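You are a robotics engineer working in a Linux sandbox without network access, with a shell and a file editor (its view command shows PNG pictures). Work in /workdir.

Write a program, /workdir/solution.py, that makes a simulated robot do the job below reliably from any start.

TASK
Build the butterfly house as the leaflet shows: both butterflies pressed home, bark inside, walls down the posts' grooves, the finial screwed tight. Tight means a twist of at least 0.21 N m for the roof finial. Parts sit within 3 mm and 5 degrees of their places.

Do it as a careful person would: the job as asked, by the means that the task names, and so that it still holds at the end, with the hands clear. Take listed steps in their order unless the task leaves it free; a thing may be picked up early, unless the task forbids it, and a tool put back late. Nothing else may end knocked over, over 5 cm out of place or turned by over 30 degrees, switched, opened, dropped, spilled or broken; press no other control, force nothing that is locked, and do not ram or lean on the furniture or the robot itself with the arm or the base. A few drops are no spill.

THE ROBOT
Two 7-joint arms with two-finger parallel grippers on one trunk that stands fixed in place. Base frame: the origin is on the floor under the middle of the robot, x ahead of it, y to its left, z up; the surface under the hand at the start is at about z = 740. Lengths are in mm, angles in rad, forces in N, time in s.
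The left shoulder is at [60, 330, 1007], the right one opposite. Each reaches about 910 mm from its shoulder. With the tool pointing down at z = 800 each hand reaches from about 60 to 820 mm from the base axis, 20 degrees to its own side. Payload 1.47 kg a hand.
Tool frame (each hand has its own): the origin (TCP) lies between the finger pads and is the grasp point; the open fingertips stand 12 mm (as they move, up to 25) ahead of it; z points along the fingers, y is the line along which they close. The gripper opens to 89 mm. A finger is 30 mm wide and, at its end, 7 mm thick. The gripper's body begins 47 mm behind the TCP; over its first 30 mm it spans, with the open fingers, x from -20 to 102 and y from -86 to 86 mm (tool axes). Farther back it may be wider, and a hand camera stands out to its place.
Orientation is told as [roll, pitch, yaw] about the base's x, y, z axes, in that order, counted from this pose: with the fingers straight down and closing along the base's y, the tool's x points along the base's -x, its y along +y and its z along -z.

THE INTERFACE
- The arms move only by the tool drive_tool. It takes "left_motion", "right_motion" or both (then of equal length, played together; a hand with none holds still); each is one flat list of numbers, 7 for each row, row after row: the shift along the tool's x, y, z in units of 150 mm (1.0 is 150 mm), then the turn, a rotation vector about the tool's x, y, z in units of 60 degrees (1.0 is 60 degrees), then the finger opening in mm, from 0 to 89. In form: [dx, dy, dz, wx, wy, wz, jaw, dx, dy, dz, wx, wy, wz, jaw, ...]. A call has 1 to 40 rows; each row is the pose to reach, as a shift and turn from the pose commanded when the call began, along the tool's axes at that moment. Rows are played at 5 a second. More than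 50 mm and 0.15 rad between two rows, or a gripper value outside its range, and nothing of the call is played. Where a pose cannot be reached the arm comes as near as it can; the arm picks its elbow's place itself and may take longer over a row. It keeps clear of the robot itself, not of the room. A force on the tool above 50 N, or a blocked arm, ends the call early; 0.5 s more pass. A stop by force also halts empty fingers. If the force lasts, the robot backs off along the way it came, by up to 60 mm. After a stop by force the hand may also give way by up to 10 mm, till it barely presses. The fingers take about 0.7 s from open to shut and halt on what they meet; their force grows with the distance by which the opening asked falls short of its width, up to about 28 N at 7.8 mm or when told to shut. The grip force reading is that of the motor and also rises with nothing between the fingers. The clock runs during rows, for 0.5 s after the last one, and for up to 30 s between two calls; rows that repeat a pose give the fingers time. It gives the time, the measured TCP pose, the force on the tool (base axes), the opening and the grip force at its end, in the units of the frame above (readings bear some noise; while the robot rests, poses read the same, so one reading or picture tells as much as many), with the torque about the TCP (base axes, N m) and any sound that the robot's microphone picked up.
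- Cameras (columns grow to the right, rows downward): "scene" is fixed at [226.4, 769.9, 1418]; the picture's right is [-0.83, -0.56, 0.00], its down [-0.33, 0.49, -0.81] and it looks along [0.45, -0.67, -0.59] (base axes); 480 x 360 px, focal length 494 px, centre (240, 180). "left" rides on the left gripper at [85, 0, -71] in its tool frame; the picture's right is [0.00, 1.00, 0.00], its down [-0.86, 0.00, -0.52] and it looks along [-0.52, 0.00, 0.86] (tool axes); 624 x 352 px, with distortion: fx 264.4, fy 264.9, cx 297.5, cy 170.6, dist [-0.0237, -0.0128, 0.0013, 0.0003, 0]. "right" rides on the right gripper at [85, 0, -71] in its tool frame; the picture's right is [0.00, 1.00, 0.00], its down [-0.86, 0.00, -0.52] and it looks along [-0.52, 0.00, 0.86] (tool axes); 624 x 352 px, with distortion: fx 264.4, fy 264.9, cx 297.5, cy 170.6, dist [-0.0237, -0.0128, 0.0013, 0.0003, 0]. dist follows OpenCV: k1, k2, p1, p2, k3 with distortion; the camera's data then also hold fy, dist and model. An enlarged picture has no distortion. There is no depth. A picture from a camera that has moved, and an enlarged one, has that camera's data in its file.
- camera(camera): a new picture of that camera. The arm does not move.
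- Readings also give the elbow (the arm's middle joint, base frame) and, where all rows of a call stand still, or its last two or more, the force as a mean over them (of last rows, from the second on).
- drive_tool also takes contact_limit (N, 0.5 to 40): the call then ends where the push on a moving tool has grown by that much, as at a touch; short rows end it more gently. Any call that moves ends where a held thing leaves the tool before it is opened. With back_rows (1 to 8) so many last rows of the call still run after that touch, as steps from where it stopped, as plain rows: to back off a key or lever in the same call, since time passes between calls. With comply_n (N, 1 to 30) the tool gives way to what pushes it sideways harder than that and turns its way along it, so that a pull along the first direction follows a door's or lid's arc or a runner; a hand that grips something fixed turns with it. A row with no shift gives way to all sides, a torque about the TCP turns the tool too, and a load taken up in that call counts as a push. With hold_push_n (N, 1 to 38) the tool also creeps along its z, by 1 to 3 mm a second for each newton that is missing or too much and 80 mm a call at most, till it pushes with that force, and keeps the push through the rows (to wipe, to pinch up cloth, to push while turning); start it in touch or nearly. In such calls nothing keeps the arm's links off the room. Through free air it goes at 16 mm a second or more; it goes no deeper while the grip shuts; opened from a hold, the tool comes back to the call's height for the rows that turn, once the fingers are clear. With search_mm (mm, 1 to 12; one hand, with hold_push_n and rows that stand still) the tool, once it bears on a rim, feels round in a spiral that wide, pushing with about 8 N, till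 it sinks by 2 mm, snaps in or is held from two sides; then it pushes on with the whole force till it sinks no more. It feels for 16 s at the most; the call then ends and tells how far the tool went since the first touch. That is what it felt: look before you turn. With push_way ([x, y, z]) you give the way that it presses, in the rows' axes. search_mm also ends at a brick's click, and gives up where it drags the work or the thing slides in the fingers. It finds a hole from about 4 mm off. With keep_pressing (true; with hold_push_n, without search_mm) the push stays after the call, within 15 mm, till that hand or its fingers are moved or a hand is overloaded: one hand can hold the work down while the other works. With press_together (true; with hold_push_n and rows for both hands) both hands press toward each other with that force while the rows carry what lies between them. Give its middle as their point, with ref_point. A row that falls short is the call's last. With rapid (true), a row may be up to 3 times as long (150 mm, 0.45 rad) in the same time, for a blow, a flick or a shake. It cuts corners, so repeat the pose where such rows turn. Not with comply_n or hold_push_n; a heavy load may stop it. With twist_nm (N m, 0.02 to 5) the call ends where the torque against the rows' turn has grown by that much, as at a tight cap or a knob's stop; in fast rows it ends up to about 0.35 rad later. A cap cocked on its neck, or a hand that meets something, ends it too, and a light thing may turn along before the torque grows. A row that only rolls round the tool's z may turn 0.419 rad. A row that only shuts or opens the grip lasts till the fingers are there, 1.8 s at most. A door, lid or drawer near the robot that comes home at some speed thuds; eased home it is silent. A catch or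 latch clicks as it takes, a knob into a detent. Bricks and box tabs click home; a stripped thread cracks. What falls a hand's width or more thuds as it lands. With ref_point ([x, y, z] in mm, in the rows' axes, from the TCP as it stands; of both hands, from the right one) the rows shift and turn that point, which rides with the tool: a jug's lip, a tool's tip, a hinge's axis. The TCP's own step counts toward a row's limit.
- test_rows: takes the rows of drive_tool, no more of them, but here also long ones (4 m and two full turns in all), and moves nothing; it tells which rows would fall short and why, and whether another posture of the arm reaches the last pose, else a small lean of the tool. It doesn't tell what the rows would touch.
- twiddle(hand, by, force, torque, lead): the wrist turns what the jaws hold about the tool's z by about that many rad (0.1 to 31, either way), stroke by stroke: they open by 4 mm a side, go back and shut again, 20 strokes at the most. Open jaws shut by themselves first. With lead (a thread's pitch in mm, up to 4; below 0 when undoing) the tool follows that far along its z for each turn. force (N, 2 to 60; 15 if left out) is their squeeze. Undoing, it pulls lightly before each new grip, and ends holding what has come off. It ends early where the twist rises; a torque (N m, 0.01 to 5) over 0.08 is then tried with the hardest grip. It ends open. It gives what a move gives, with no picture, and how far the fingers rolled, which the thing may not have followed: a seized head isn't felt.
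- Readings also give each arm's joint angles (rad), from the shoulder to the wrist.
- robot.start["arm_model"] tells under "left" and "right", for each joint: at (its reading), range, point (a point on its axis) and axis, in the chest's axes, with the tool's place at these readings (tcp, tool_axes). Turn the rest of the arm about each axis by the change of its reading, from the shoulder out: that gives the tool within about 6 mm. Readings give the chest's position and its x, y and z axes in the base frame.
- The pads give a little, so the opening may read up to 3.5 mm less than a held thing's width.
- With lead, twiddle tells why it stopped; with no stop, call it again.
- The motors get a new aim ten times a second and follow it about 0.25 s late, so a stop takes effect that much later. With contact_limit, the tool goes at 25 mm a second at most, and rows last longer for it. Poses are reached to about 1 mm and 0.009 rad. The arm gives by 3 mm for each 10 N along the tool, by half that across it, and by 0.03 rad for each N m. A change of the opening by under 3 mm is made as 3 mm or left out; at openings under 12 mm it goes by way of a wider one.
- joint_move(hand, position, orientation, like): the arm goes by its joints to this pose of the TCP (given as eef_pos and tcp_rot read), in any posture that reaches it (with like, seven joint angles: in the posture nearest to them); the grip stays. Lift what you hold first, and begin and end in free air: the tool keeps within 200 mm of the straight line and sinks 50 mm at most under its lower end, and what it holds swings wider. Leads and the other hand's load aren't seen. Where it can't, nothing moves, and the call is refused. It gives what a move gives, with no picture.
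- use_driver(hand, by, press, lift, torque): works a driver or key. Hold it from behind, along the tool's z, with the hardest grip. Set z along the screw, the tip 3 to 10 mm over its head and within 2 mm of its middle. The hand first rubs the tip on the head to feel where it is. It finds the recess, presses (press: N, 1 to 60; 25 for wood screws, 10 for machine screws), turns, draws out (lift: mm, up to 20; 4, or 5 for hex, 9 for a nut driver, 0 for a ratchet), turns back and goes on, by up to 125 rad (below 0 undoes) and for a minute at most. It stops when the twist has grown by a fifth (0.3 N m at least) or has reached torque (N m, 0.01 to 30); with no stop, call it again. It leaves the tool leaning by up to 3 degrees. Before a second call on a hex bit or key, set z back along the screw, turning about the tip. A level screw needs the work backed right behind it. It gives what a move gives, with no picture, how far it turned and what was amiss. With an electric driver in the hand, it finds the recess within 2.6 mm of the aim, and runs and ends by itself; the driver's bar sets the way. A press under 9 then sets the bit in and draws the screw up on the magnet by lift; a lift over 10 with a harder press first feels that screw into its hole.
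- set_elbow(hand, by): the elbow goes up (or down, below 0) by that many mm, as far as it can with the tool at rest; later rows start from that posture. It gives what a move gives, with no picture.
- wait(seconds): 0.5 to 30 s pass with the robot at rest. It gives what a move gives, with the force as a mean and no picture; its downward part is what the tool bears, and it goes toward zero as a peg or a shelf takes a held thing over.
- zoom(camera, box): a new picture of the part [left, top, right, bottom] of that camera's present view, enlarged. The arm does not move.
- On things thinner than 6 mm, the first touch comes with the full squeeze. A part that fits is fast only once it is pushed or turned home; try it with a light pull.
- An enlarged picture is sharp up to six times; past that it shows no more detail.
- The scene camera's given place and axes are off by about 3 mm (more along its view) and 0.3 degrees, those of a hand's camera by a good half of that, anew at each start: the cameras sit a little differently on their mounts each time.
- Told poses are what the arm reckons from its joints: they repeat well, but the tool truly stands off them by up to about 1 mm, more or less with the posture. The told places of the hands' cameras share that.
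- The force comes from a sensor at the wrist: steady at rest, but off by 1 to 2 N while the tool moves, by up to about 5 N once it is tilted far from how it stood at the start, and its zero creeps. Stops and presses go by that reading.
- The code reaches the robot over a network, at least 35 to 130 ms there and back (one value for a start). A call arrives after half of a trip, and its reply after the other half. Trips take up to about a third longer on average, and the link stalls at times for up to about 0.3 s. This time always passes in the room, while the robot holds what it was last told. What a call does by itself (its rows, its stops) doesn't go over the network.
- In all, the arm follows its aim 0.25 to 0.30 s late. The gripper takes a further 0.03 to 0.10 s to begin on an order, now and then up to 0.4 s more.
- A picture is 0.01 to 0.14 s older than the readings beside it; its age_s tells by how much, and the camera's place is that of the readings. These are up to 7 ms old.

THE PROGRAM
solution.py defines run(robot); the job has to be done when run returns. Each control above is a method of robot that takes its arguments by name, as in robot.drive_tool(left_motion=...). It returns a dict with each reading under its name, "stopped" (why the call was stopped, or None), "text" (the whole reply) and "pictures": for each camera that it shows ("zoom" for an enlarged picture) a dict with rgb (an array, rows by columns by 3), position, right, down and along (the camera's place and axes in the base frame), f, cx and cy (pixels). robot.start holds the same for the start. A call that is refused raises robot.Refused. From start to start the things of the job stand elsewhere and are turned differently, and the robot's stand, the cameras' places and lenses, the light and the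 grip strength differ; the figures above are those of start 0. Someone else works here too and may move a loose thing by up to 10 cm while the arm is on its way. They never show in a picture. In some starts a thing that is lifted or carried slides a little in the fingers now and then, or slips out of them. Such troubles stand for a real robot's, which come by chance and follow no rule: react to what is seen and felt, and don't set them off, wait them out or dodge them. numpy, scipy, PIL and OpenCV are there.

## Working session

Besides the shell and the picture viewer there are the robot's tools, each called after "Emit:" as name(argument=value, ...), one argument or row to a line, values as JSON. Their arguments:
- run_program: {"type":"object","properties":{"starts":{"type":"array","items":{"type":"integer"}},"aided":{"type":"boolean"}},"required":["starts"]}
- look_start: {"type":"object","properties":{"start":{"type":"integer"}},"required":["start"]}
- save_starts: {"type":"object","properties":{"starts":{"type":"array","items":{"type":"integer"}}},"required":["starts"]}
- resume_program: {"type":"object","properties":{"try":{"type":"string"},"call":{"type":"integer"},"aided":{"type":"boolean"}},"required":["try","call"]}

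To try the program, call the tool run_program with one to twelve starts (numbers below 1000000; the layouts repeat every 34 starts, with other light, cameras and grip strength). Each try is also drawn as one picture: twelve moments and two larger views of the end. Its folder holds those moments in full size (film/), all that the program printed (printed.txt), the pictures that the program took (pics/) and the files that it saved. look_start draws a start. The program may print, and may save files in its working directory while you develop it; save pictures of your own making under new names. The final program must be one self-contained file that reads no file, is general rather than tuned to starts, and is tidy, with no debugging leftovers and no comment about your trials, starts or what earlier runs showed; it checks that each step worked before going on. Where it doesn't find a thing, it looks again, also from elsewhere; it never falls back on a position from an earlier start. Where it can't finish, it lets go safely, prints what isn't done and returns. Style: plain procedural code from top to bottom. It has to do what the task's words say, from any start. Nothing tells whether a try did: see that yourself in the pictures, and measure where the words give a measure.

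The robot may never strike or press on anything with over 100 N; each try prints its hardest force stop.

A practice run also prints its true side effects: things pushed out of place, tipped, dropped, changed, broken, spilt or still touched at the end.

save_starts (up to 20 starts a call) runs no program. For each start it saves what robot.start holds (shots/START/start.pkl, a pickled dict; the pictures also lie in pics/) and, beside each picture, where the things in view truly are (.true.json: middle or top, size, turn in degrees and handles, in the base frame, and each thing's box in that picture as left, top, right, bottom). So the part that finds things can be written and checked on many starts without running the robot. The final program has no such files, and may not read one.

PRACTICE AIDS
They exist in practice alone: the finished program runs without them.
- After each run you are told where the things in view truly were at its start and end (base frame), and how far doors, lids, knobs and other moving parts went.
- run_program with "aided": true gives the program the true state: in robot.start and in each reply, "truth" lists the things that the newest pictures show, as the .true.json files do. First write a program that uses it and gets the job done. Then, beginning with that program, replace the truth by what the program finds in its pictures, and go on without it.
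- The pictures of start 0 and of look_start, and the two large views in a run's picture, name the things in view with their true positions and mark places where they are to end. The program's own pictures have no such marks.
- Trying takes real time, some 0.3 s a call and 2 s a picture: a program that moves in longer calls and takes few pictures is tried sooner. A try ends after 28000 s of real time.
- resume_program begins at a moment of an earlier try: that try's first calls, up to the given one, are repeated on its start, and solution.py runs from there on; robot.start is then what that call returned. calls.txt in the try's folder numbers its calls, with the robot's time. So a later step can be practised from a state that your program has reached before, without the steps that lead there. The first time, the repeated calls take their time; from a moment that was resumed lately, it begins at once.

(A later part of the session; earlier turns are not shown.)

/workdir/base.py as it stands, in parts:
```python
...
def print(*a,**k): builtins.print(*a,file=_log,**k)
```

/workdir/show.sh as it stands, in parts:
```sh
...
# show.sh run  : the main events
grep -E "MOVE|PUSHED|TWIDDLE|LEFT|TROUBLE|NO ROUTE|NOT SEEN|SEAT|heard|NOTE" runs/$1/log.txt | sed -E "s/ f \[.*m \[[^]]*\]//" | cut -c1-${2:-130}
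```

Emit:
run_program(
  starts=[2,3,4,5,8,9,11,32],
  aided=true,
)

```text
start 2: the program ran to its end; ended at 1744 s after 1414 calls; force stops 0; side effects: none; picture: runs/019_start2/film.png
truly, at the start (base frame, mm): butterfly house floor middle [738.0, -106.0, 862.0], turned 177.0 degrees; grooved corner post middle [556.0, 257.0, 829.0], turned 85.0 degrees; grooved corner post middle [551.0, 207.0, 829.0], turned 85.0 degrees; grooved corner post middle [547.0, 157.0, 829.0], turned 175.0 degrees; grooved corner post middle [542.0, 107.0, 829.0], turned 175.0 degrees; plain back wall middle [819.0, 198.0, 821.0], turned -92.0 degrees; one-slot side wall middle [719.0, 202.0, 821.0], turned -92.0 degrees; one-slot side wall middle [815.0, 94.0, 821.0], turned -92.0 degrees; three-slot front wall middle [715.0, 98.0, 821.0], turned -92.0 degrees; bark strip middle [470.0, -274.0, 810.0], turned -87.0 degrees; bark strip middle [473.0, -324.0, 810.0], turned -87.0 degrees; butterfly house roof middle [734.0, -333.0, 774.0], turned -93.0 degrees; copper nectar cup middle [462.0, -105.0, 754.0], turned -57.0 degrees; roof finial middle [596.0, -526.0, 754.0], turned -16.0 degrees; orange stem butterfly middle [620.0, -417.0, 752.0], turned -110.0 degrees; blue stem butterfly middle [600.0, -197.0, 752.0], turned -16.0 degrees
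truly, at the end (base frame, mm): butterfly house floor middle [593.0, -78.0, 862.0], turned 90.0 degrees; grooved corner post middle [514.0, -123.0, 829.0], turned 0.0 degrees; grooved corner post middle [605.0, -33.0, 829.0], turned 180.0 degrees; grooved corner post middle [515.0, -33.0, 829.0], turned -91.0 degrees; grooved corner post middle [605.0, -123.0, 829.0], turned 90.0 degrees; plain back wall middle [515.0, -79.0, 835.0], turned -90.0 degrees; one-slot side wall middle [559.0, -123.0, 835.0], turned 1.0 degrees; one-slot side wall middle [561.0, -33.0, 835.0], turned 180.0 degrees; three-slot front wall middle [588.0, 127.0, 760.0], turned 93.0 degrees; bark strip middle [560.0, -97.0, 810.0], turned 89.0 degrees; bark strip middle [560.0, -60.0, 810.0], turned 90.0 degrees; butterfly house roof middle [734.0, -333.0, 774.0], turned -93.0 degrees; copper nectar cup middle [658.0, -79.0, 762.0], turned -120.0 degrees; roof finial middle [596.0, -526.0, 754.0], turned -16.0 degrees; orange stem butterfly middle [665.0, -131.0, 779.0], turned 89.0 degrees; blue stem butterfly middle [666.0, -27.0, 779.0], turned 90.0 degrees
the floor is not where it was; trying again
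the floor is not where it was; trying again
the floor is not where it was; trying again
the floor is not where it was; trying again
the floor is not where it was; trying again
the floor is not where it was; trying again
the floor is not where it was; trying again
the floor is not where it was; trying again
the wall rack is not where it was; trying again
the wall rack is not where it was; trying again
the wall rack is not where it was; trying again
the wall rack is not where it was; trying again
Not done: front wall, roof, finial

start 3: the program ran to its end; ended at 2731 s after 2432 calls; force stops 0; side effects: none; picture: runs/019_start3/film.png
truly, at the start (base frame, mm): butterfly house floor middle [561.0, 122.0, 862.0], turned 84.0 degrees; grooved corner post middle [505.0, 471.0, 829.0], turned 106.0 degrees; grooved corner post middle [518.0, 423.0, 829.0], turned 106.0 degrees; grooved corner post middle [532.0, 374.0, 829.0], turned -164.0 degrees; grooved corner post middle [545.0, 326.0, 829.0], turned -164.0 degrees; plain back wall middle [761.0, 433.0, 821.0], turned -60.0 degrees; one-slot side wall middle [675.0, 383.0, 821.0], turned -60.0 degrees; one-slot side wall middle [814.0, 343.0, 821.0], turned -60.0 degrees; three-slot front wall middle [727.0, 293.0, 821.0], turned -60.0 degrees; bark strip middle [510.0, -65.0, 810.0], turned -90.0 degrees; bark strip middle [510.0, -115.0, 810.0], turned -90.0 degrees; butterfly house roof middle [687.0, -94.0, 774.0], turned -175.0 degrees; copper nectar cup middle [580.0, -337.0, 754.0], turned 9.0 degrees; roof finial middle [747.0, -262.0, 754.0], turned -157.0 degrees; orange stem butterfly middle [607.0, -232.0, 752.0], turned -31.0 degrees; blue stem butterfly middle [783.0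, -342.0, 752.0], turned -50.0 degrees
truly, at the end (base frame, mm): butterfly house floor middle [493.0, 140.0, 862.0], turned -109.0 degrees; grooved corner post middle [496.0, 186.0, 829.0], turned -110.0 degrees; grooved corner post middle [552.0, 72.0, 829.0], turned 70.0 degrees; grooved corner post middle [467.0, 101.0, 829.0], turned -19.0 degrees; grooved corner post middle [582.0, 156.0, 829.0], turned 161.0 degrees; plain back wall middle [567.0, 115.0, 835.0], turned -109.0 degrees; one-slot side wall middle [539.0, 172.0, 835.0], turned -19.0 degrees; one-slot side wall middle [510.0, 86.0, 835.0], turned -19.0 degrees; three-slot front wall middle [482.0, 144.0, 835.0], turned 71.0 degrees; bark strip middle [518.0, 111.0, 810.0], turned -109.0 degrees; bark strip middle [530.0, 147.0, 810.0], turned 70.0 degrees; butterfly house roof middle [524.0, 129.0, 937.0], turned -20.0 degrees; copper nectar cup middle [431.0, 161.0, 762.0], turned 87.0 degrees; roof finial middle [524.0, 129.0, 992.0], turned 49.0 degrees; orange stem butterfly middle [441.0, 213.0, 779.0], turned -109.0 degrees; blue stem butterfly middle [407.0, 115.0, 779.0], turned -109.0 degrees
the orange butterfly is not where it was; trying again
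the finial has to be brought to its place anew; trying again
the finial has to be brought to its place anew; trying again
the finial is not tight; trying again
the finial is not tight; trying again
the finial is not tight; trying again
the finial is not tight; trying again
the finial is not tight; trying again
the finial is not tight; trying again
the finial is not tight; trying again
not found: cup; trying again
no part can be brought to its seat; trying again
Not done: cup, finial

start 4: the program ran to its end; ended at 2914 s after 2431 calls; force stops 0; side effects: none; picture: runs/019_start4/film.png
truly, at the start (base frame, mm): butterfly house floor middle [665.0, 47.0, 862.0], turned 83.0 degrees; grooved corner post middle [523.0, 347.0, 829.0], turned 64.0 degrees; grooved corner post middle [501.0, 302.0, 829.0], turned 64.0 degrees; grooved corner post middle [479.0, 257.0, 829.0], turned 154.0 degrees; grooved corner post middle [457.0, 212.0, 829.0], turned 154.0 degrees; plain back wall middle [762.0, 317.0, 821.0], turned -114.0 degrees; one-slot side wall middle [670.0, 358.0, 821.0], turned -114.0 degrees; one-slot side wall middle [720.0, 222.0, 821.0], turned -114.0 degrees; three-slot front wall middle [628.0, 262.0, 821.0], turned -114.0 degrees; bark strip middle [476.0, -167.0, 810.0], turned -91.0 degrees; bark strip middle [475.0, -217.0, 810.0], turned -91.0 degrees; butterfly house roof middle [671.0, -236.0, 774.0], turned 21.0 degrees; copper nectar cup middle [770.0, -371.0, 754.0], turned -3.0 degrees; roof finial middle [574.0, -413.0, 754.0], turned 122.0 degrees; orange stem butterfly middle [445.0, -79.0, 752.0], turned 144.0 degrees; blue stem butterfly middle [465.0, -379.0, 764.0], turned -12.0 degrees
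truly, at the end (base frame, mm): butterfly house floor middle [557.0, 23.0, 862.0], turned 71.0 degrees; grooved corner post middle [554.0, -24.0, 829.0], turned 71.0 degrees; grooved corner post middle [497.0, 90.0, 829.0], turned -109.0 degrees; grooved corner post middle [583.0, 62.0, 829.0], turned 161.0 degrees; grooved corner post middle [468.0, 5.0, 829.0], turned -19.0 degrees; plain back wall middle [482.0, 47.0, 835.0], turned 71.0 degrees; one-slot side wall middle [512.0, -10.0, 835.0], turned -18.0 degrees; one-slot side wall middle [539.0, 76.0, 835.0], turned 162.0 degrees; three-slot front wall middle [569.0, 19.0, 835.0], turned -109.0 degrees; bark strip middle [521.0, 20.0, 811.0], turned 71.0 degrees; bark strip middle [532.0, 51.0, 810.0], turned -109.0 degrees; butterfly house roof middle [526.0, 34.0, 937.0], turned -109.0 degrees; copper nectar cup middle [619.0, 2.0, 762.0], turned -71.0 degrees; roof finial middle [525.0, 33.0, 992.0], turned -28.0 degrees; orange stem butterfly middle [609.0, -50.0, 779.0], turned 72.0 degrees; blue stem butterfly middle [642.0, 49.0, 779.0], turned 72.0 degrees
the arm stopped on its way; trying again
the blue butterfly slipped out of the fingers; trying again
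the finial has to be brought to its place anew; trying again
the finial has to be brought to its place anew; trying again
the finial is not tight; trying again
the finial is not tight; trying again
the finial is not tight; trying again
the finial is not tight; trying again
the finial is not tight; trying again
the finial is not tight; trying again
the finial is not tight; trying again
the finial is not tight; trying again
the finial is not tight; trying again
the finial is not tight; trying again
Not done: finial

start 5: the program ran to its end; ended at 3154 s after 2599 calls; force stops 0; side effects: none; picture: runs/019_start5/film.png
truly, at the start (base frame, mm): butterfly house floor middle [652.0, 61.0, 862.0], turned -90.0 degrees; grooved corner post middle [632.0, 418.0, 829.0], turned 70.0 degrees; grooved corner post middle [615.0, 371.0, 829.0], turned 70.0 degrees; grooved corner post middle [598.0, 324.0, 829.0], turned 160.0 degrees; grooved corner post middle [582.0, 277.0, 829.0], turned 160.0 degrees; plain back wall middle [830.0, 379.0, 821.0], turned -58.0 degrees; one-slot side wall middle [745.0, 326.0, 821.0], turned -58.0 degrees; one-slot side wall middle [885.0, 291.0, 821.0], turned -58.0 degrees; three-slot front wall middle [800.0, 238.0, 821.0], turned -58.0 degrees; bark strip middle [560.0, -65.0, 810.0], turned -90.0 degrees; bark strip middle [560.0, -115.0, 810.0], turned -90.0 degrees; butterfly house roof middle [750.0, -100.0, 774.0], turned -90.0 degrees; copper nectar cup middle [643.0, -103.0, 754.0], turned 83.0 degrees; roof finial middle [634.0, -263.0, 754.0], turned 95.0 degrees; orange stem butterfly middle [672.0, -375.0, 752.0], turned -84.0 degrees; blue stem butterfly middle [734.0, -261.0, 752.0],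 turned -132.0 degrees
truly, at the end (base frame, mm): butterfly house floor middle [533.0, 80.0, 862.0], turned -13.0 degrees; grooved corner post middle [507.0, 167.0, 829.0], turned -103.0 degrees; grooved corner post middle [486.0, 79.0, 829.0], turned -12.0 degrees; grooved corner post middle [595.0, 146.0, 829.0], turned 167.0 degrees; grooved corner post middle [574.0, 59.0, 829.0], turned 77.0 degrees; plain back wall middle [550.0, 157.0, 835.0], turned 167.0 degrees; one-slot side wall middle [497.0, 122.0, 835.0], turned 77.0 degrees; one-slot side wall middle [585.0, 102.0, 835.0], turned 78.0 degrees; three-slot front wall middle [531.0, 68.0, 835.0], turned 167.0 degrees; bark strip middle [516.0, 118.0, 810.0], turned 167.0 degrees; bark strip middle [554.0, 109.0, 811.0], turned 167.0 degrees; butterfly house roof middle [540.0, 113.0, 937.0], turned -103.0 degrees; copper nectar cup middle [519.0, 17.0, 762.0], turned -12.0 degrees; roof finial middle [541.0, 112.0, 992.0], turned -60.0 degrees; orange stem butterfly middle [466.0, 21.0, 779.0], turned -9.0 degrees; blue stem butterfly middle [568.0, -2.0, 779.0], turned -12.0 degrees
the arm stopped on its way; trying again
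the cup slipped out of the fingers; trying again
the floor is not where it was; trying again
the floor is not where it was; trying again
the floor is not where it was; trying again
the floor is not where it was; trying again
the finial is not tight; trying again
the finial is not tight; trying again
the finial is not tight; trying again
the finial is not tight; trying again
the finial is not tight; trying again
the finial is not tight; trying again
the finial is not tight; trying again
the finial is not tight; trying again
the finial is not tight; trying again
the finial is not tight; trying again
not found: floor, cup; trying again
not found: floor, cup; trying again
not found: floor, cup; trying again
not found: floor, cup; trying again
Not done: cup, finial

start 8: the program ran to its end; ended at 1218 s after 1080 calls; force stops 0; side effects: none; picture: runs/019_start8/film.png
truly, at the start (base frame, mm): butterfly house floor middle [670.0, -1.0, 862.0], turned -88.0 degrees; grooved corner post middle [519.0, 282.0, 829.0], turned 93.0 degrees; grooved corner post middle [522.0, 232.0, 829.0], turned 93.0 degrees; grooved corner post middle [524.0, 182.0, 829.0], turned -177.0 degrees; grooved corner post middle [527.0, 132.0, 829.0], turned -177.0 degrees; plain back wall middle [774.0, 292.0, 821.0], turned -62.0 degrees; one-slot side wall middle [686.0, 246.0, 821.0], turned -62.0 degrees; one-slot side wall middle [822.0, 200.0, 821.0], turned -62.0 degrees; three-slot front wall middle [734.0, 154.0, 821.0], turned -62.0 degrees; bark strip middle [474.0, -189.0, 810.0], turned -85.0 degrees; bark strip middle [479.0, -239.0, 810.0], turned -85.0 degrees; butterfly house roof middle [700.0, -239.0, 774.0], turned 7.0 degrees; copper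 nectar cup middle [563.0, -444.0, 754.0], turned 59.0 degrees; roof finial middle [485.0, -103.0, 754.0], turned -158.0 degrees; orange stem butterfly middle [597.0, -167.0, 752.0], turned -90.0 degrees; blue stem butterfly middle [526.0, -2.0, 752.0], turned -172.0 degrees
truly, at the end (base frame, mm): butterfly house floor middle [518.0, 10.0, 862.0], turned -90.0 degrees; grooved corner post middle [519.0, 282.0, 829.0], turned 93.0 degrees; grooved corner post middle [522.0, 232.0, 829.0], turned 93.0 degrees; grooved corner post middle [524.0, 182.0, 829.0], turned -177.0 degrees; grooved corner post middle [527.0, 132.0, 829.0], turned -177.0 degrees; plain back wall middle [774.0, 292.0, 821.0], turned -62.0 degrees; one-slot side wall middle [686.0, 246.0, 821.0], turned -62.0 degrees; one-slot side wall middle [822.0, 200.0, 821.0], turned -62.0 degrees; three-slot front wall middle [734.0, 154.0, 821.0], turned -62.0 degrees; bark strip middle [621.0, -399.0, 802.0], turned -85.0 degrees; bark strip middle [478.0, -240.0, 811.0], turned -85.0 degrees; butterfly house roof middle [700.0, -239.0, 774.0], turned 7.0 degrees; copper nectar cup middle [454.0, 10.0, 762.0], turned -72.0 degrees; roof finial middle [485.0, -103.0, 754.0], turned -158.0 degrees; orange stem butterfly middle [445.0, 62.0, 779.0], turned -90.0 degrees; blue stem butterfly middle [445.0, -42.0, 779.0], turned -90.0 degrees
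there is no free way; trying again
there is no free way; trying again
there is no free way; trying again
there is no free way; trying again
there is no free way; trying again
there is no free way; trying again
there is no free way; trying again
there is no free way; trying again
there is no free way; trying again
there is no free way; trying again
there is no free way; trying again
Not done: bark, bark, post, post, post, post, side wall, side wall, back wall, front wall, roof, finial

start 9: the program ran to its end; ended at 2862 s after 2369 calls; force stops 0; side effects: none; picture: runs/019_start9/film.png
truly, at the start (base frame, mm): butterfly house floor middle [631.0, 36.0, 862.0], turned -83.0 degrees; grooved corner post middle [457.0, 340.0, 829.0], turned 113.0 degrees; grooved corner post middle [476.0, 293.0, 829.0], turned 113.0 degrees; grooved corner post middle [495.0, 247.0, 829.0], turned -157.0 degrees; grooved corner post middle [514.0, 201.0, 829.0], turned -157.0 degrees; plain back wall middle [812.0, 304.0, 821.0], turned -90.0 degrees; one-slot side wall middle [712.0, 305.0, 821.0], turned -90.0 degrees; one-slot side wall middle [811.0, 200.0, 821.0], turned -90.0 degrees; three-slot front wall middle [711.0, 201.0, 821.0], turned -90.0 degrees; bark strip middle [510.0, -165.0, 810.0], turned -90.0 degrees; bark strip middle [510.0, -215.0, 810.0], turned -90.0 degrees; butterfly house roof middle [690.0, -191.0, 774.0], turned 93.0 degrees; copper nectar cup middle [654.0, -324.0, 754.0], turned 40.0 degrees; roof finial middle [772.0, -421.0, 754.0], turned 95.0 degrees; orange stem butterfly middle [467.0, -36.0, 752.0], turned -39.0 degrees; blue stem butterfly middle [542.0, -445.0, 752.0], turned -106.0 degrees
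truly, at the end (base frame, mm): butterfly house floor middle [577.0, 47.0, 862.0], turned 133.0 degrees; grooved corner post middle [489.0, 28.0, 829.0], turned -47.0 degrees; grooved corner post middle [550.0, -39.0, 829.0], turned 42.0 degrees; grooved corner post middle [616.0, 22.0, 829.0], turned 132.0 degrees; grooved corner post middle [555.0, 89.0, 829.0], turned -137.0 degrees; plain back wall middle [519.0, -6.0, 835.0], turned 133.0 degrees; one-slot side wall middle [584.0, -8.0, 835.0], turned -137.0 degrees; one-slot side wall middle [522.0, 58.0, 835.0], turned 43.0 degrees; three-slot front wall middle [586.0, 55.0, 835.0], turned 133.0 degrees; bark strip middle [569.0, 6.0, 810.0], turned 133.0 degrees; bark strip middle [535.0, 43.0, 810.0], turned -47.0 degrees; butterfly house roof middle [552.0, 25.0, 937.0], turned -47.0 degrees; copper nectar cup middle [625.0, 92.0, 762.0], turned 143.0 degrees; roof finial middle [552.0, 25.0, 992.0], turned -138.0 degrees; orange stem butterfly middle [666.0, 59.0, 779.0], turned 133.0 degrees; blue stem butterfly middle [595.0, 135.0, 779.0], turned 132.0 degrees
the orange butterfly would not go in; trying again
the blue butterfly would not go in; trying again
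there is no free way; trying again
there is no free way; trying again
the fingers did not get hold of the roof; trying again
the finial is not tight; trying again
the finial is not tight; trying again
the finial is not tight; trying again
the finial is not tight; trying again
the finial is not tight; trying again
the finial is not tight; trying again
the finial is not tight; trying again
the finial is not tight; trying again
the finial is not tight; trying again
no part can be brought to its seat; trying again
no part can be brought to its seat; trying again
no part can be brought to its seat; trying again
Not done: cup, finial

start 11: the program ran to its end; ended at 3151 s after 2837 calls; force stops 0; side effects: none; picture: runs/019_start11/film.png
truly, at the start (base frame, mm): butterfly house floor middle [688.0, 72.0, 862.0], turned -177.0 degrees; grooved corner post middle [544.0, 318.0, 829.0], turned 59.0 degrees; grooved corner post middle [518.0, 275.0, 829.0], turned 59.0 degrees; grooved corner post middle [492.0, 232.0, 829.0], turned 149.0 degrees; grooved corner post middle [466.0, 190.0, 829.0], turned 149.0 degrees; plain back wall middle [815.0, 383.0, 821.0], turned -63.0 degrees; one-slot side wall middle [726.0, 338.0, 821.0], turned -63.0 degrees; one-slot side wall middle [862.0, 291.0, 821.0], turned -63.0 degrees; three-slot front wall middle [773.0, 245.0, 821.0], turned -63.0 degrees; bark strip middle [518.0, -135.0, 810.0], turned -89.0 degrees; bark strip middle [518.0, -185.0, 810.0], turned -89.0 degrees; butterfly house roof middle [661.0, -192.0, 774.0], turned 77.0 degrees; copper nectar cup middle [749.0, -344.0, 754.0], turned 78.0 degrees; roof finial middle [533.0, -59.0, 754.0], turned -94.0 degrees; orange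 stem butterfly middle [458.0, 56.0, 752.0], turned 134.0 degrees; blue stem butterfly middle [629.0, -367.0, 752.0], turned 80.0 degrees
truly, at the end (base frame, mm): butterfly house floor middle [559.0, 52.0, 862.0], turned 81.0 degrees; grooved corner post middle [563.0, 5.0, 829.0], turned 81.0 degrees; grooved corner post middle [475.0, 20.0, 829.0], turned -9.0 degrees; grooved corner post middle [489.0, 109.0, 829.0], turned -100.0 degrees; grooved corner post middle [579.0, 94.0, 829.0], turned 170.0 degrees; plain back wall middle [482.0, 64.0, 835.0], turned -99.0 degrees; one-slot side wall middle [519.0, 12.0, 835.0], turned -9.0 degrees; one-slot side wall middle [535.0, 101.0, 835.0], turned 171.0 degrees; three-slot front wall middle [571.0, 49.0, 835.0], turned -99.0 degrees; bark strip middle [524.0, 38.0, 810.0], turned -99.0 degrees; butterfly house roof middle [527.0, 56.0, 937.0], turned -10.0 degrees; copper nectar cup middle [624.0, 42.0, 762.0], turned -104.0 degrees; roof finial middle [527.0, 57.0, 992.0], turned 129.0 degrees; orange stem butterfly middle [623.0, -12.0, 779.0], turned 80.0 degrees; blue stem butterfly middle [640.0, 91.0, 779.0], turned 81.0 degrees
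the floor does not sit in the fingers as it should; trying again
the fingers did not get hold of the cup; trying again
the bark has to be brought to its place anew; trying again
the finial is not tight; trying again
the finial is not tight; trying again
the finial is not tight; trying again
the finial is not tight; trying again
the finial is not tight; trying again
the finial is not tight; trying again
the finial is not tight; trying again
the finial is not tight; trying again
the finial is not tight; trying again
the finial is not tight; trying again
the finial is not tight; trying again
the finial is not tight; trying again
the finial is not tight; trying again
the finial is not tight; trying again
Not done: finial

start 32: the program ran to its end; ended at 2514 s after 2330 calls; force stops 0; side effects: none; picture: runs/019_start32/film.png
truly, at the start (base frame, mm): butterfly house floor middle [685.0, 63.0, 862.0], turned -89.0 degrees; grooved corner post middle [513.0, 276.0, 829.0], turned 67.0 degrees; grooved corner post middle [494.0, 230.0, 829.0], turned 67.0 degrees; grooved corner post middle [475.0, 184.0, 829.0], turned 157.0 degrees; grooved corner post middle [456.0, 137.0, 829.0], turned 157.0 degrees; plain back wall middle [750.0, 323.0, 821.0], turned -111.0 degrees; one-slot side wall middle [656.0, 358.0, 821.0], turned -111.0 degrees; one-slot side wall middle [713.0, 226.0, 821.0], turned -111.0 degrees; three-slot front wall middle [620.0, 261.0, 821.0], turned -111.0 degrees; bark strip middle [511.0, -57.0, 810.0], turned -91.0 degrees; bark strip middle [510.0, -107.0, 810.0], turned -91.0 degrees; butterfly house roof middle [704.0, -116.0, 774.0], turned -4.0 degrees; copper nectar cup middle [478.0, -330.0, 754.0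], turned -51.0 degrees; roof finial middle [585.0, -234.0, 754.0], turned 136.0 degrees; orange stem butterfly middle [788.0, -316.0, 752.0], turned -69.0 degrees; blue stem butterfly middle [678.0, -273.0, 752.0], turned -30.0 degrees
truly, at the end (base frame, mm): butterfly house floor middle [616.0, 71.0, 862.0], turned 89.0 degrees; grooved corner post middle [628.0, 26.0, 829.0], turned 89.0 degrees; grooved corner post middle [537.0, 27.0, 830.0], turned -1.0 degrees; grooved corner post middle [539.0, 117.0, 830.0], turned -92.0 degrees; grooved corner post middle [629.0, 116.0, 830.0], turned 180.0 degrees; plain back wall middle [538.0, 73.0, 835.0], turned -91.0 degrees; one-slot side wall middle [582.0, 27.0, 835.0], turned 179.0 degrees; one-slot side wall middle [584.0, 116.0, 835.0], turned 179.0 degrees; three-slot front wall middle [628.0, 71.0, 835.0], turned -91.0 degrees; bark strip middle [583.0, 53.0, 810.0], turned 89.0 degrees; bark strip middle [584.0, 91.0, 811.0], turned -91.0 degrees; butterfly house roof middle [584.0, 72.0, 938.0], turned -2.0 degrees; copper nectar cup middle [681.0, 71.0, 762.0], turned 165.0 degrees; roof finial middle [717.0, -149.0, 752.0], turned -147.0 degrees; orange stem butterfly middle [688.0, 18.0, 779.0], turned 89.0 degrees; blue stem butterfly middle [690.0, 122.0, 779.0], turned 89.0 degrees
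there is no free way; trying again
there is no free way; trying again
there is no free way; trying again
there is no free way; trying again
the fingers did not get hold of the cup; trying again
there is no free way; trying again
there is no free way; trying again
there is no free way; trying again
there is no free way; trying again
there is no free way; trying again
Not done: finial
```

```bash
cd /workdir; for s in 3 4 9; do echo == $s; grep -E "twidd|TWIDDLE|TROUBLE the fin" runs/019_start$s/log.txt | sed -E "s/\{'by.*0.3\}//" | cut -c1-190 | head -19; done
```

```text
== 3
1341.5 TROUBLE the finial has to be brought to its place anew
1427.6 TROUBLE the finial has to be brought to its place anew
1648.3 #1323 twidd  l at [ 528.6  125.5 1003.8] gap 43.5 f [0.4, -0.1, 0.9] m [-0.01, 0.07, 0.0]  {'fingers rolled': 17.104, 'strokes': 6}
1708.4 #1324 twidd  l at [ 528.6  125.9 1001. ] gap 42.4 f [0.4, -0.1, 0.9] m [-0.01, 0.06, 0.0]  {'fingers rolled': 15.708, 'strokes': 6}
1752.2 #1325 twidd  l at [ 528.9  125.4 1000.3] gap 43.2 f [0.0, 0.3, 0.9] m [-0.07, 0.01, 0.0] the twist at the wrist rose to the torque ask {'fingers rolled': 5.271, 'strokes': 5}
1758.7 TWIDDLE twist 0.007
1765.9 TWIDDLE twist 0.122
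1772.6 TWIDDLE twist 0.007
1779.5 TWIDDLE twist 0.088
1786.4 TWIDDLE twist 0.005
1793.0 TWIDDLE twist 0.118
1799.7 TWIDDLE twist 0.000
1806.6 TWIDDLE twist 0.133
1813.3 TWIDDLE twist 0.007
1820.7 TWIDDLE twist 0.148
1824.3 TROUBLE the finial is not tight
1868.7 #1455 twidd  l at [527.3 127.1 999.8] gap 43.2 f [0.0, 0.2, 0.9] m [-0.05, 0.0, 0.01] the twist at the wrist rose to the torque ask {'fingers rolled': 0.367, 'strokes': 2}
1875.2 TWIDDLE twist 0.020
1882.1 TWIDDLE twist 0.080
== 4
1438.9 TROUBLE the finial has to be brought to its place anew
1499.4 TROUBLE the finial has to be brought to its place anew
1690.1 #1459 twidd  r at [ 531.5   37.  1003.8] gap 43.6 f [0.6, 0.8, 0.4] m [-0.1, 0.1, 0.03]  {'fingers rolled': 21.118, 'strokes': 7}
1750.3 #1460 twidd  r at [ 530.9   36.8 1000.5] gap 43.2 f [0.8, 1.0, 0.3] m [-0.14, 0.13, 0.02]  {'fingers rolled': 15.533, 'strokes': 6}
1782.9 #1461 twidd  r at [ 531.    37.2 1000.6] gap 42.9 f [0.7, 0.8, 0.2] m [-0.1, 0.11, 0.02] the twist at the wrist rose to the torque ask {'fingers rolled': 3.176, 'strokes': 4}
1788.9 TWIDDLE twist 0.020
1795.1 TWIDDLE twist 0.180
1801.3 TWIDDLE twist 0.015
1807.5 TWIDDLE twist 0.170
1813.8 TWIDDLE twist 0.020
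1820.2 TWIDDLE twist 0.200
1826.4 TWIDDLE twist 0.020
1832.8 TWIDDLE twist 0.195
1839.0 TWIDDLE twist 0.010
1845.2 TWIDDLE twist 0.202
1848.6 TROUBLE the finial is not tight
1935.3 #1572 twidd  l at [ 529.5   37.8 1000.1] gap 43.2 f [0.9, -0.3, -0.9] m [0.05, 0.13, -0.05] the twist at the wrist rose to the torque ask {'fingers rolled': 3.578, 'strokes': 5}
1941.4 TWIDDLE twist -0.048
1947.8 TWIDDLE twist 0.118
== 9
1414.2 TROUBLE the fingers did not get hold of the roof
1724.8 #1423 twidd  r at [ 549.4   26.6 1003.9] gap 43.7 f [-0.1, -0.1, 0.9] m [0.02, -0.03, 0.02]  {'fingers rolled': 21.118, 'strokes': 7}
1784.4 #1424 twidd  r at [ 549.7   26.6 1000.7] gap 43.2 f [-0.2, 0.1, 1.0] m [-0.01, -0.03, 0.02]  {'fingers rolled': 15.533, 'strokes': 6}
1809.4 #1425 twidd  r at [ 549.4   26.1 1000.5] gap 42.4 f [-0.4, 0.2, 0.9] m [-0.03, -0.07, 0.01] the twist at the wrist rose to the torque ask {'fingers rolled': 1.588, 'strokes': 3}
1815.8 TWIDDLE twist 0.018
1822.8 TWIDDLE twist 0.112
1829.2 TWIDDLE twist 0.022
1835.8 TWIDDLE twist 0.122
1842.2 TWIDDLE twist 0.020
1848.6 TWIDDLE twist 0.133
1855.0 TWIDDLE twist 0.020
1861.4 TWIDDLE twist 0.163
1867.8 TWIDDLE twist 0.020
1874.5 TWIDDLE twist 0.143
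1878.0 TROUBLE the finial is not tight
1934.0 #1514 twidd  l at [ 549.8   25.4 1000.2] gap 43.2 f [-0.3, -0.5, -1.6] m [0.06, -0.03, -0.02] the twist at the wrist rose to the torque ask {'fingers rolled': 4.904, 'strokes': 4}
1940.2 TWIDDLE twist -0.010
1946.6 TWIDDLE twist 0.143
1953.2 TWIDDLE twist -0.020
```

```bash
cd /workdir && cat > t26.py <<'EOF'
import re,sys
for s in sys.argv[1:]:
    print('==',s);o=[];tw=[]
    for l in open(f'runs/{s}/log.txt'):
        if ' twidd ' in l:
            m=re.search(r"\} (.) at \[(.*?)\] gap.*m \[(.*?)\] (.*)\{'fingers rolled': ([-.\d]+), 'strokes': (\d+)",l)
            o.append(f"\n {l.split()[0]} {m[1]} z{m[2].split()[2]} {'STOP' if m[4].strip() else ''} {m[5]}/{m[6]}")
        elif 'TWIDDLE twist' in l:
            tw.append(float(l.split()[-1]))
            if len(tw)%2==0: o.append('%.2f'%(tw[-1]-tw[-2]))
        elif o and 'FIT refit floor' in l: o.append('floor '+str([float(x) for x in re.search(r"deg \[(.*?)\]",l)[1].split()][:4:3]))
    print(' '.join(o))
EOF
python t26.py 019_start3 019_start4 019_start9 019_start5 019_start11 | cut -c1-170; grep -E "^17(5[2-9]|6[0-6])" runs/019_start3/log.txt | cut -c1-150
```

```text
== 019_start3

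 1648.3 l z1003.8  17.104/6 
 1708.4 l z1001.  15.708/6 
 1752.2 l z1000.3 STOP 5.271/5 0.11 0.08 0.11 0.13 0.14 floor [528.6, 80.8] floor [528.6, 80.8] floor [527.4, 80.8] floor [527.4, 80.8] 
 1868.7 l z999.8 STOP 0.367/2 0.06 0.15 0.09 0.06 0.03 floor [526.9, 78.9] floor [527.0, 78.9] floor [527.1, 78.9] floor [527.1, 78.9] 
 1981.8 l z1000.4 STOP 0.367/2 0.12 0.08 0.12 0.13 0.08 floor [527.1, 75.6] floor [527.1, 75.6] floor [526.8, 75.6] floor [526.8, 75.6] 
 2097.4 l z1000.1 STOP 0.367/2 0.10 0.13 0.12 0.10 0.10 floor [526.4, 72.0] floor [526.4, 72.0] floor [528.6, 72.0] 
 2223.9 l z999.3 STOP 0.349/2 0.16 0.18 0.18 0.13 0.18 floor [525.7, 66.7] floor [525.6, 66.7] floor [527.2, 66.7] floor [527.2, 66.7] 
 2364.9 l z999.9 STOP 3.875/4 0.12 0.11 0.13 0.12 0.12 floor [524.8, 67.0] floor [522.8, 76.9] floor [523.1, 76.9] floor [523.1, 76.9] 
 2521.7 l z1000.7 STOP 0.017/2 0.07 0.09 0.06 0.05 0.07 floor [524.7, 75.3] floor [522.9, 70.1]
== 019_start4

 1690.1 r z1003.8  21.118/7 
 1750.3 r z1000.5  15.533/6 
 1782.9 r z1000.6 STOP 3.176/4 0.16 0.16 0.18 0.18 0.19 floor [531.7, 91.0] floor [530.6, 92.0] floor [529.4, 17.4] floor [529.3, 17.4] 
 1935.3 l z1000.1 STOP 3.578/5 0.17 0.21 0.17 0.17 0.01 floor [528.3, 16.6] floor [528.3, 15.6] floor [528.4, -111.1] floor [528.4, -111.1] 
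 2067.1 l z1000.3 STOP 6.283/5 0.05 0.01 0.08 0.10 0.08 floor [527.3, -112.2] floor [525.0, -115.0] floor [528.0, -34.0] floor [528.0, -34.0] 
 2177.9 l z1000.3 STOP 0.0/2 0.06 0.14 0.06 0.11 0.07 floor [528.1, -34.2] floor [526.9, -35.4] floor [527.4, -51.1] 
 2281.6 l z1000.6 STOP 0.175/2 0.10 0.07 0.07 0.04 0.08 floor [526.3, -52.1] floor [526.6, -50.2] floor [525.6, -63.9] floor [525.6, -63.9] 
 2385.1 l z1000.5 STOP 0.017/2 0.12 0.06 0.09 0.03 0.04 floor [525.9, -69.4] floor [525.9, -69.5] floor [525.8, -69.5] 
 2521.8 l z1000.5 STOP 5.131/6 0.20 0.20 0.12 0.11 0.14 floor [526.8, -69.9] floor [528.4, -72.0] floor [527.7, 91.3] floor [527.7, 91.3] 
 2625.0 l z1000.9 STOP 0.175/2 0.11 0.08 0.12 0.07 0.15 floor [526.8, 92.0] floor [527.4, 88.9] floor [526.9, 79.4] floor [526.9, 79.4] 
 2727.5 l z1000.8 STOP 0.017/2 0.09 0.07 0.08 0.04 0.11 floor [526.6, 78.5] floor [525.5, 72.2] floor [527.6, 72.3] 
 2841.7 l z1000.5 STOP 0.017/2 0.04 0.05 0.04 0.06 0.02 floor [524.4, 71.5]
== 019_start9

 1724.8 r z1003.9  21.118/7 
 1784.4 r z1000.7  15.533/6 
 1809.4 r z1000.5 STOP 1.588/3 0.09 0.10 0.11 0.14 0.12 floor [548.3, -89.4] floor [548.5, -90.5] floor [549.4, -124.3] floor [549.4, -124.3] 
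 1934.0 l z1000.2 STOP 4.904/4 0.15 0.11 0.17 0.16 0.12 floor [551.6, -124.9] floor [547.3, -125.9] floor [546.5, 70.6] floor [546.5, 70.6] 
 2042.4 l z1001.2 STOP 0.175/2 0.21 0.18 0.22 0.17 0.19 floor [547.0, 70.7] floor [548.4, 71.0] floor [550.4, 45.5] 
 2150.7 l z1000.2 STOP 0.017/2 0.15 0.19 0.15 0.18 0.11 floor [550.8, 45.4] floor [551.2, 43.6] floor [546.9, 31.2] floor [547.0, 31.2] 
 2259.1 l z1000.8 STOP 0.175/2 0.12 0.11 0.15 0.08 0.08 floor [548.0, 32.1] floor [546.7, 29.6] floor [546.8, 13.9] floor [546.8, 14.0] 
 2371.3 l z1000.6 STOP 1.187/2 0.16 0.19 0.11 0.15 0.15 floor [547.6, 14.1] floor [548.4, 12.7] floor [548.1, -12.4] 
 2487.7 l z1001.1 STOP 0.175/2 0.16 0.15 0.15 0.15 0.15 floor [549.6, -13.0] floor [549.1, -12.7] floor [551.9, -28.3] floor [551.9, -28.3] 
 2610.1 l z1001. STOP 5.463/4 0.17 0.09 0.06 0.07 0.07 floor [552.5, -28.1] floor [550.4, -24.5] floor [551.9, -24.5] floor [551.9, -24.5] 
 2761.8 l z1001.3 STOP 0.873/2 0.15 0.17 0.12 0.14 0.17 floor [551.8, -24.8] floor [554.0, -24.9]
== 019_start5

 1512.7 l z1003.6  20.071/7 
 1572.3 l z1001.  15.708/6 
 1597.3 l z1001. STOP 2.269/3 0.10 0.10 0.16 0.11 0.09 floor [531.5, 100.0] floor [531.3, 93.3] floor [531.4, 93.3] floor [531.4, 93.3] 
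 1705.0 l z1000.8 STOP 0.506/2 0.12 0.12 0.08 0.11 0.09 floor [533.0, 93.2] floor [531.5, 86.8] floor [531.2, 86.8] floor [531.2, 86.8] 
 1817.7 l z999.9 STOP 0.82/2 0.17 0.12 0.15 0.16 0.15 floor [531.2, 86.9] floor [531.9, 88.7] floor [531.7, 60.4] 
 1941.3 l z1000.2 STOP 4.765/4 0.12 0.07 0.11 0.09 0.07 floor [531.3, 60.2] floor [538.7, 63.6] floor [535.2, 178.9] floor [535.3, 178.8] 
 2065.9 l z1000. STOP 0.017/2 0.09 0.08 0.15 0.09 0.09 floor [535.4, 177.9] floor [535.4, 177.9] floor [535.0, 177.9] floor [535.0, 177.9] 
 2179.7 l z999.2 STOP 1.082/3 0.18 0.17 0.17 0.15 0.17 floor [535.7, 175.8] floor [533.5, 168.6] floor [534.0, 168.6] 
 2338.4 l z1000.2 STOP 0.175/2 0.09 0.16 0.08 0.08 0.07 floor [531.7, 167.7] floor [531.8, 166.8] floor [532.3, 61.4] floor [532.2, 61.4] 
 2462.6 l z1000.1 STOP 1.99/4 0.15 0.17 0.13 0.06 0.14 floor [531.6, 62.1] floor [531.0, 62.2] floor [530.2, -89.8] floor [530.2, -89.8] 
 2635.2 l z1000.9  18.326/7 
 2655.0 l z1001.5 STOP 0.017/2 0.14 -0.01 0.16 0.11 0.15 floor [528.1, -89.7] floor [535.9, -84.7] floor [535.8, -84.8] floor [535.8, -84.8] 
 2798.7 l z1001.5 STOP 3.91/5 0.18 0.10 0.07 0.09 0.10 floor [533.4, -84.4] floor [540.3, -85.6]
== 019_start11

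 1568.9 r z1004.4  17.802/7 
 1628.8 r z1001.6  15.708/6 
 1663.0 r z1001.6 STOP 4.102/4 0.10 0.11 0.07 0.09 0.12 floor [530.8, 90.5] floor [529.4, 90.8] floor [531.3, 62.4] floor [531.3, 62.4] 
 1768.2 l z1000.4 STOP 0.489/2 0.12 0.08 0.12 0.09 0.13 floor [531.2, 61.8] floor [531.2, 61.8] floor [528.8, 61.8] floor [528.8, 61.8] 
 1870.8 l z1000.6 STOP 0.175/2 0.05 0.08 0.14 0.12 0.13 floor [529.7, 60.5] floor [529.9, 60.6] floor [529.1, 45.2] 
 1973.3 l z1000. STOP 0.175/2 0.06 0.10 0.08 0.09 0.13 floor [529.8, 44.8] floor [529.8, 43.6] floor [529.8, 33.0] floor [529.9, 33.0] 
 2089.9 l z1000.3 STOP 0.628/2 0.17 0.20 0.20 0.18 0.21 floor [529.8, 32.6] floor [528.7, 24.7] floor [527.2, 24.7] 
 2191.2 l z1000.7 STOP 0.017/2 0.11 0.12 0.10 0.11 0.13 floor [527.1, 23.8] floor [526.7, 16.4] floor [526.7, 16.4] floor [526.7, 16.4] 
 2297.3 l z999.7 STOP 0.297/2 0.18 0.18 0.19 0.20 0.16 floor [528.8, 17.2] floor [528.7, 17.0] floor [527.9, -13.7] floor [527.9, -13.7] 
 2439.2 l z1000. STOP 0.297/2 0.19 0.10 0.14 0.11 0.15 floor [528.1, -14.6] floor [529.9, -10.6] floor [526.2, -41.6] floor [526.2, -41.6] 
 2562.5 l z1000.4 STOP 5.288/4 0.15 0.15 0.15 0.16 0.08 floor [528.8, -41.8] floor [529.7, -39.1] floor [527.7, 116.1] floor [527.8, 116.1] 
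 2665.9 l z1000.5 STOP 0.297/2 0.05 0.05 0.08 0.08 0.04 floor [527.5, 113.3] floor [527.2, 110.0] floor [529.7, 110.1] 
 2770.0 l z1000.2 STOP 0.017/2 0.14 0.10 0.11 0.09 0.09 floor [527.9, 106.8] floor [529.8, 103.3] floor [529.7, 103.3] 
 2874.5 l z1000.1 STOP 0.017/2 0.15 0.11 0.07 0.06 0.15 floor [530.1, 101.0] floor [530.1, 101.0] floor [527.3, 101.0] floor [527.3, 101.0] 
 2978.0 l z1000.7 STOP 0.017/2 0.10 0.10 0.15 0.08 0.07 floor [526.5, 100.7] floor [525.9, 93.1] floor [526.1, 93.0] floor [526.1, 93.0] 
 3079.8 l z1000.2 STOP 0.192/2 0.08 0.10 0.15 0.12 0.10 floor [525.6, 93.1] floor [526.7, 95.0]
1752.2 #1325 twidd {'by': 31, 'lead': 1.0, 'force': 15, 'torque': 0.3} l at [ 528.9  125.4 1000.3] gap 43.2 f [0.0, 0.3, 0.9] m [-0.07, 0.01, 0.0] the
1753.1 #1326 drive  l at [ 528.9  125.4 1000.3] gap 43.2 f [0.0, 0.3, 0.9] m [-0.06, 0.0, 0.01]  
1754.2 #1327 drive  l at [ 528.9  125.5 1000.2] gap 43.2 f [0.1, 0.2, 0.8] m [-0.05, 0.02, 0.0]  
1755.3 #1328 wait {'seconds': 0.5} l at [ 528.9  125.5 1000.2] gap 43.2 f [0.1, 0.2, 0.8] m [-0.05, 0.01, 0.0]  
1756.4 #1329 wait {'seconds': 0.5} l at [ 528.9  125.5 1000.2] gap 43.2 f [0.1, 0.1, 0.8] m [-0.04, 0.01, 0.01]  
1757.5 #1330 wait {'seconds': 0.5} l at [ 528.9  125.5 1000.2] gap 43.2 f [0.0, 0.2, 0.8] m [-0.06, 0.01, 0.01]  
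1758.7 #1331 wait {'seconds': 0.5} l at [ 528.9  125.5 1000.2] gap 43.2 f [0.1, 0.2, 0.8] m [-0.05, 0.02, 0.01]  
1758.7 TWIDDLE twist 0.007
1760.3 #1332 drive  l at [ 529.   125.6 1000.3] gap 28.4 f [0.4, 0.6, 0.9] m [-0.04, 0.0, -0.02]  
1761.4 #1333 drive  l at [ 528.8  125.6 1000.3] gap 28.9 f [-0.3, 0.2, 1.0] m [-0.09, -0.01, 0.22]  
1762.5 #1334 wait {'seconds': 0.5} l at [ 528.8  125.6 1000.3] gap 28.9 f [0.4, -0.1, 1.0] m [-0.07, -0.04, 0.19]  
1763.7 #1335 wait {'seconds': 0.5} l at [ 528.8  125.7 1000.3] gap 28.9 f [0.4, -0.2, 1.1] m [0.0, -0.03, 0.11]  
1764.8 #1336 wait {'seconds': 0.5} l at [ 528.8  125.7 1000.3] gap 28.9 f [0.0, -0.1, 1.0] m [0.0, -0.03, 0.09]  
1765.9 #1337 wait {'seconds': 0.5} l at [ 528.8  125.7 1000.3] gap 28.9 f [0.3, -0.1, 0.9] m [-0.02, 0.01, 0.1]  
1765.9 TWIDDLE twist 0.122
```

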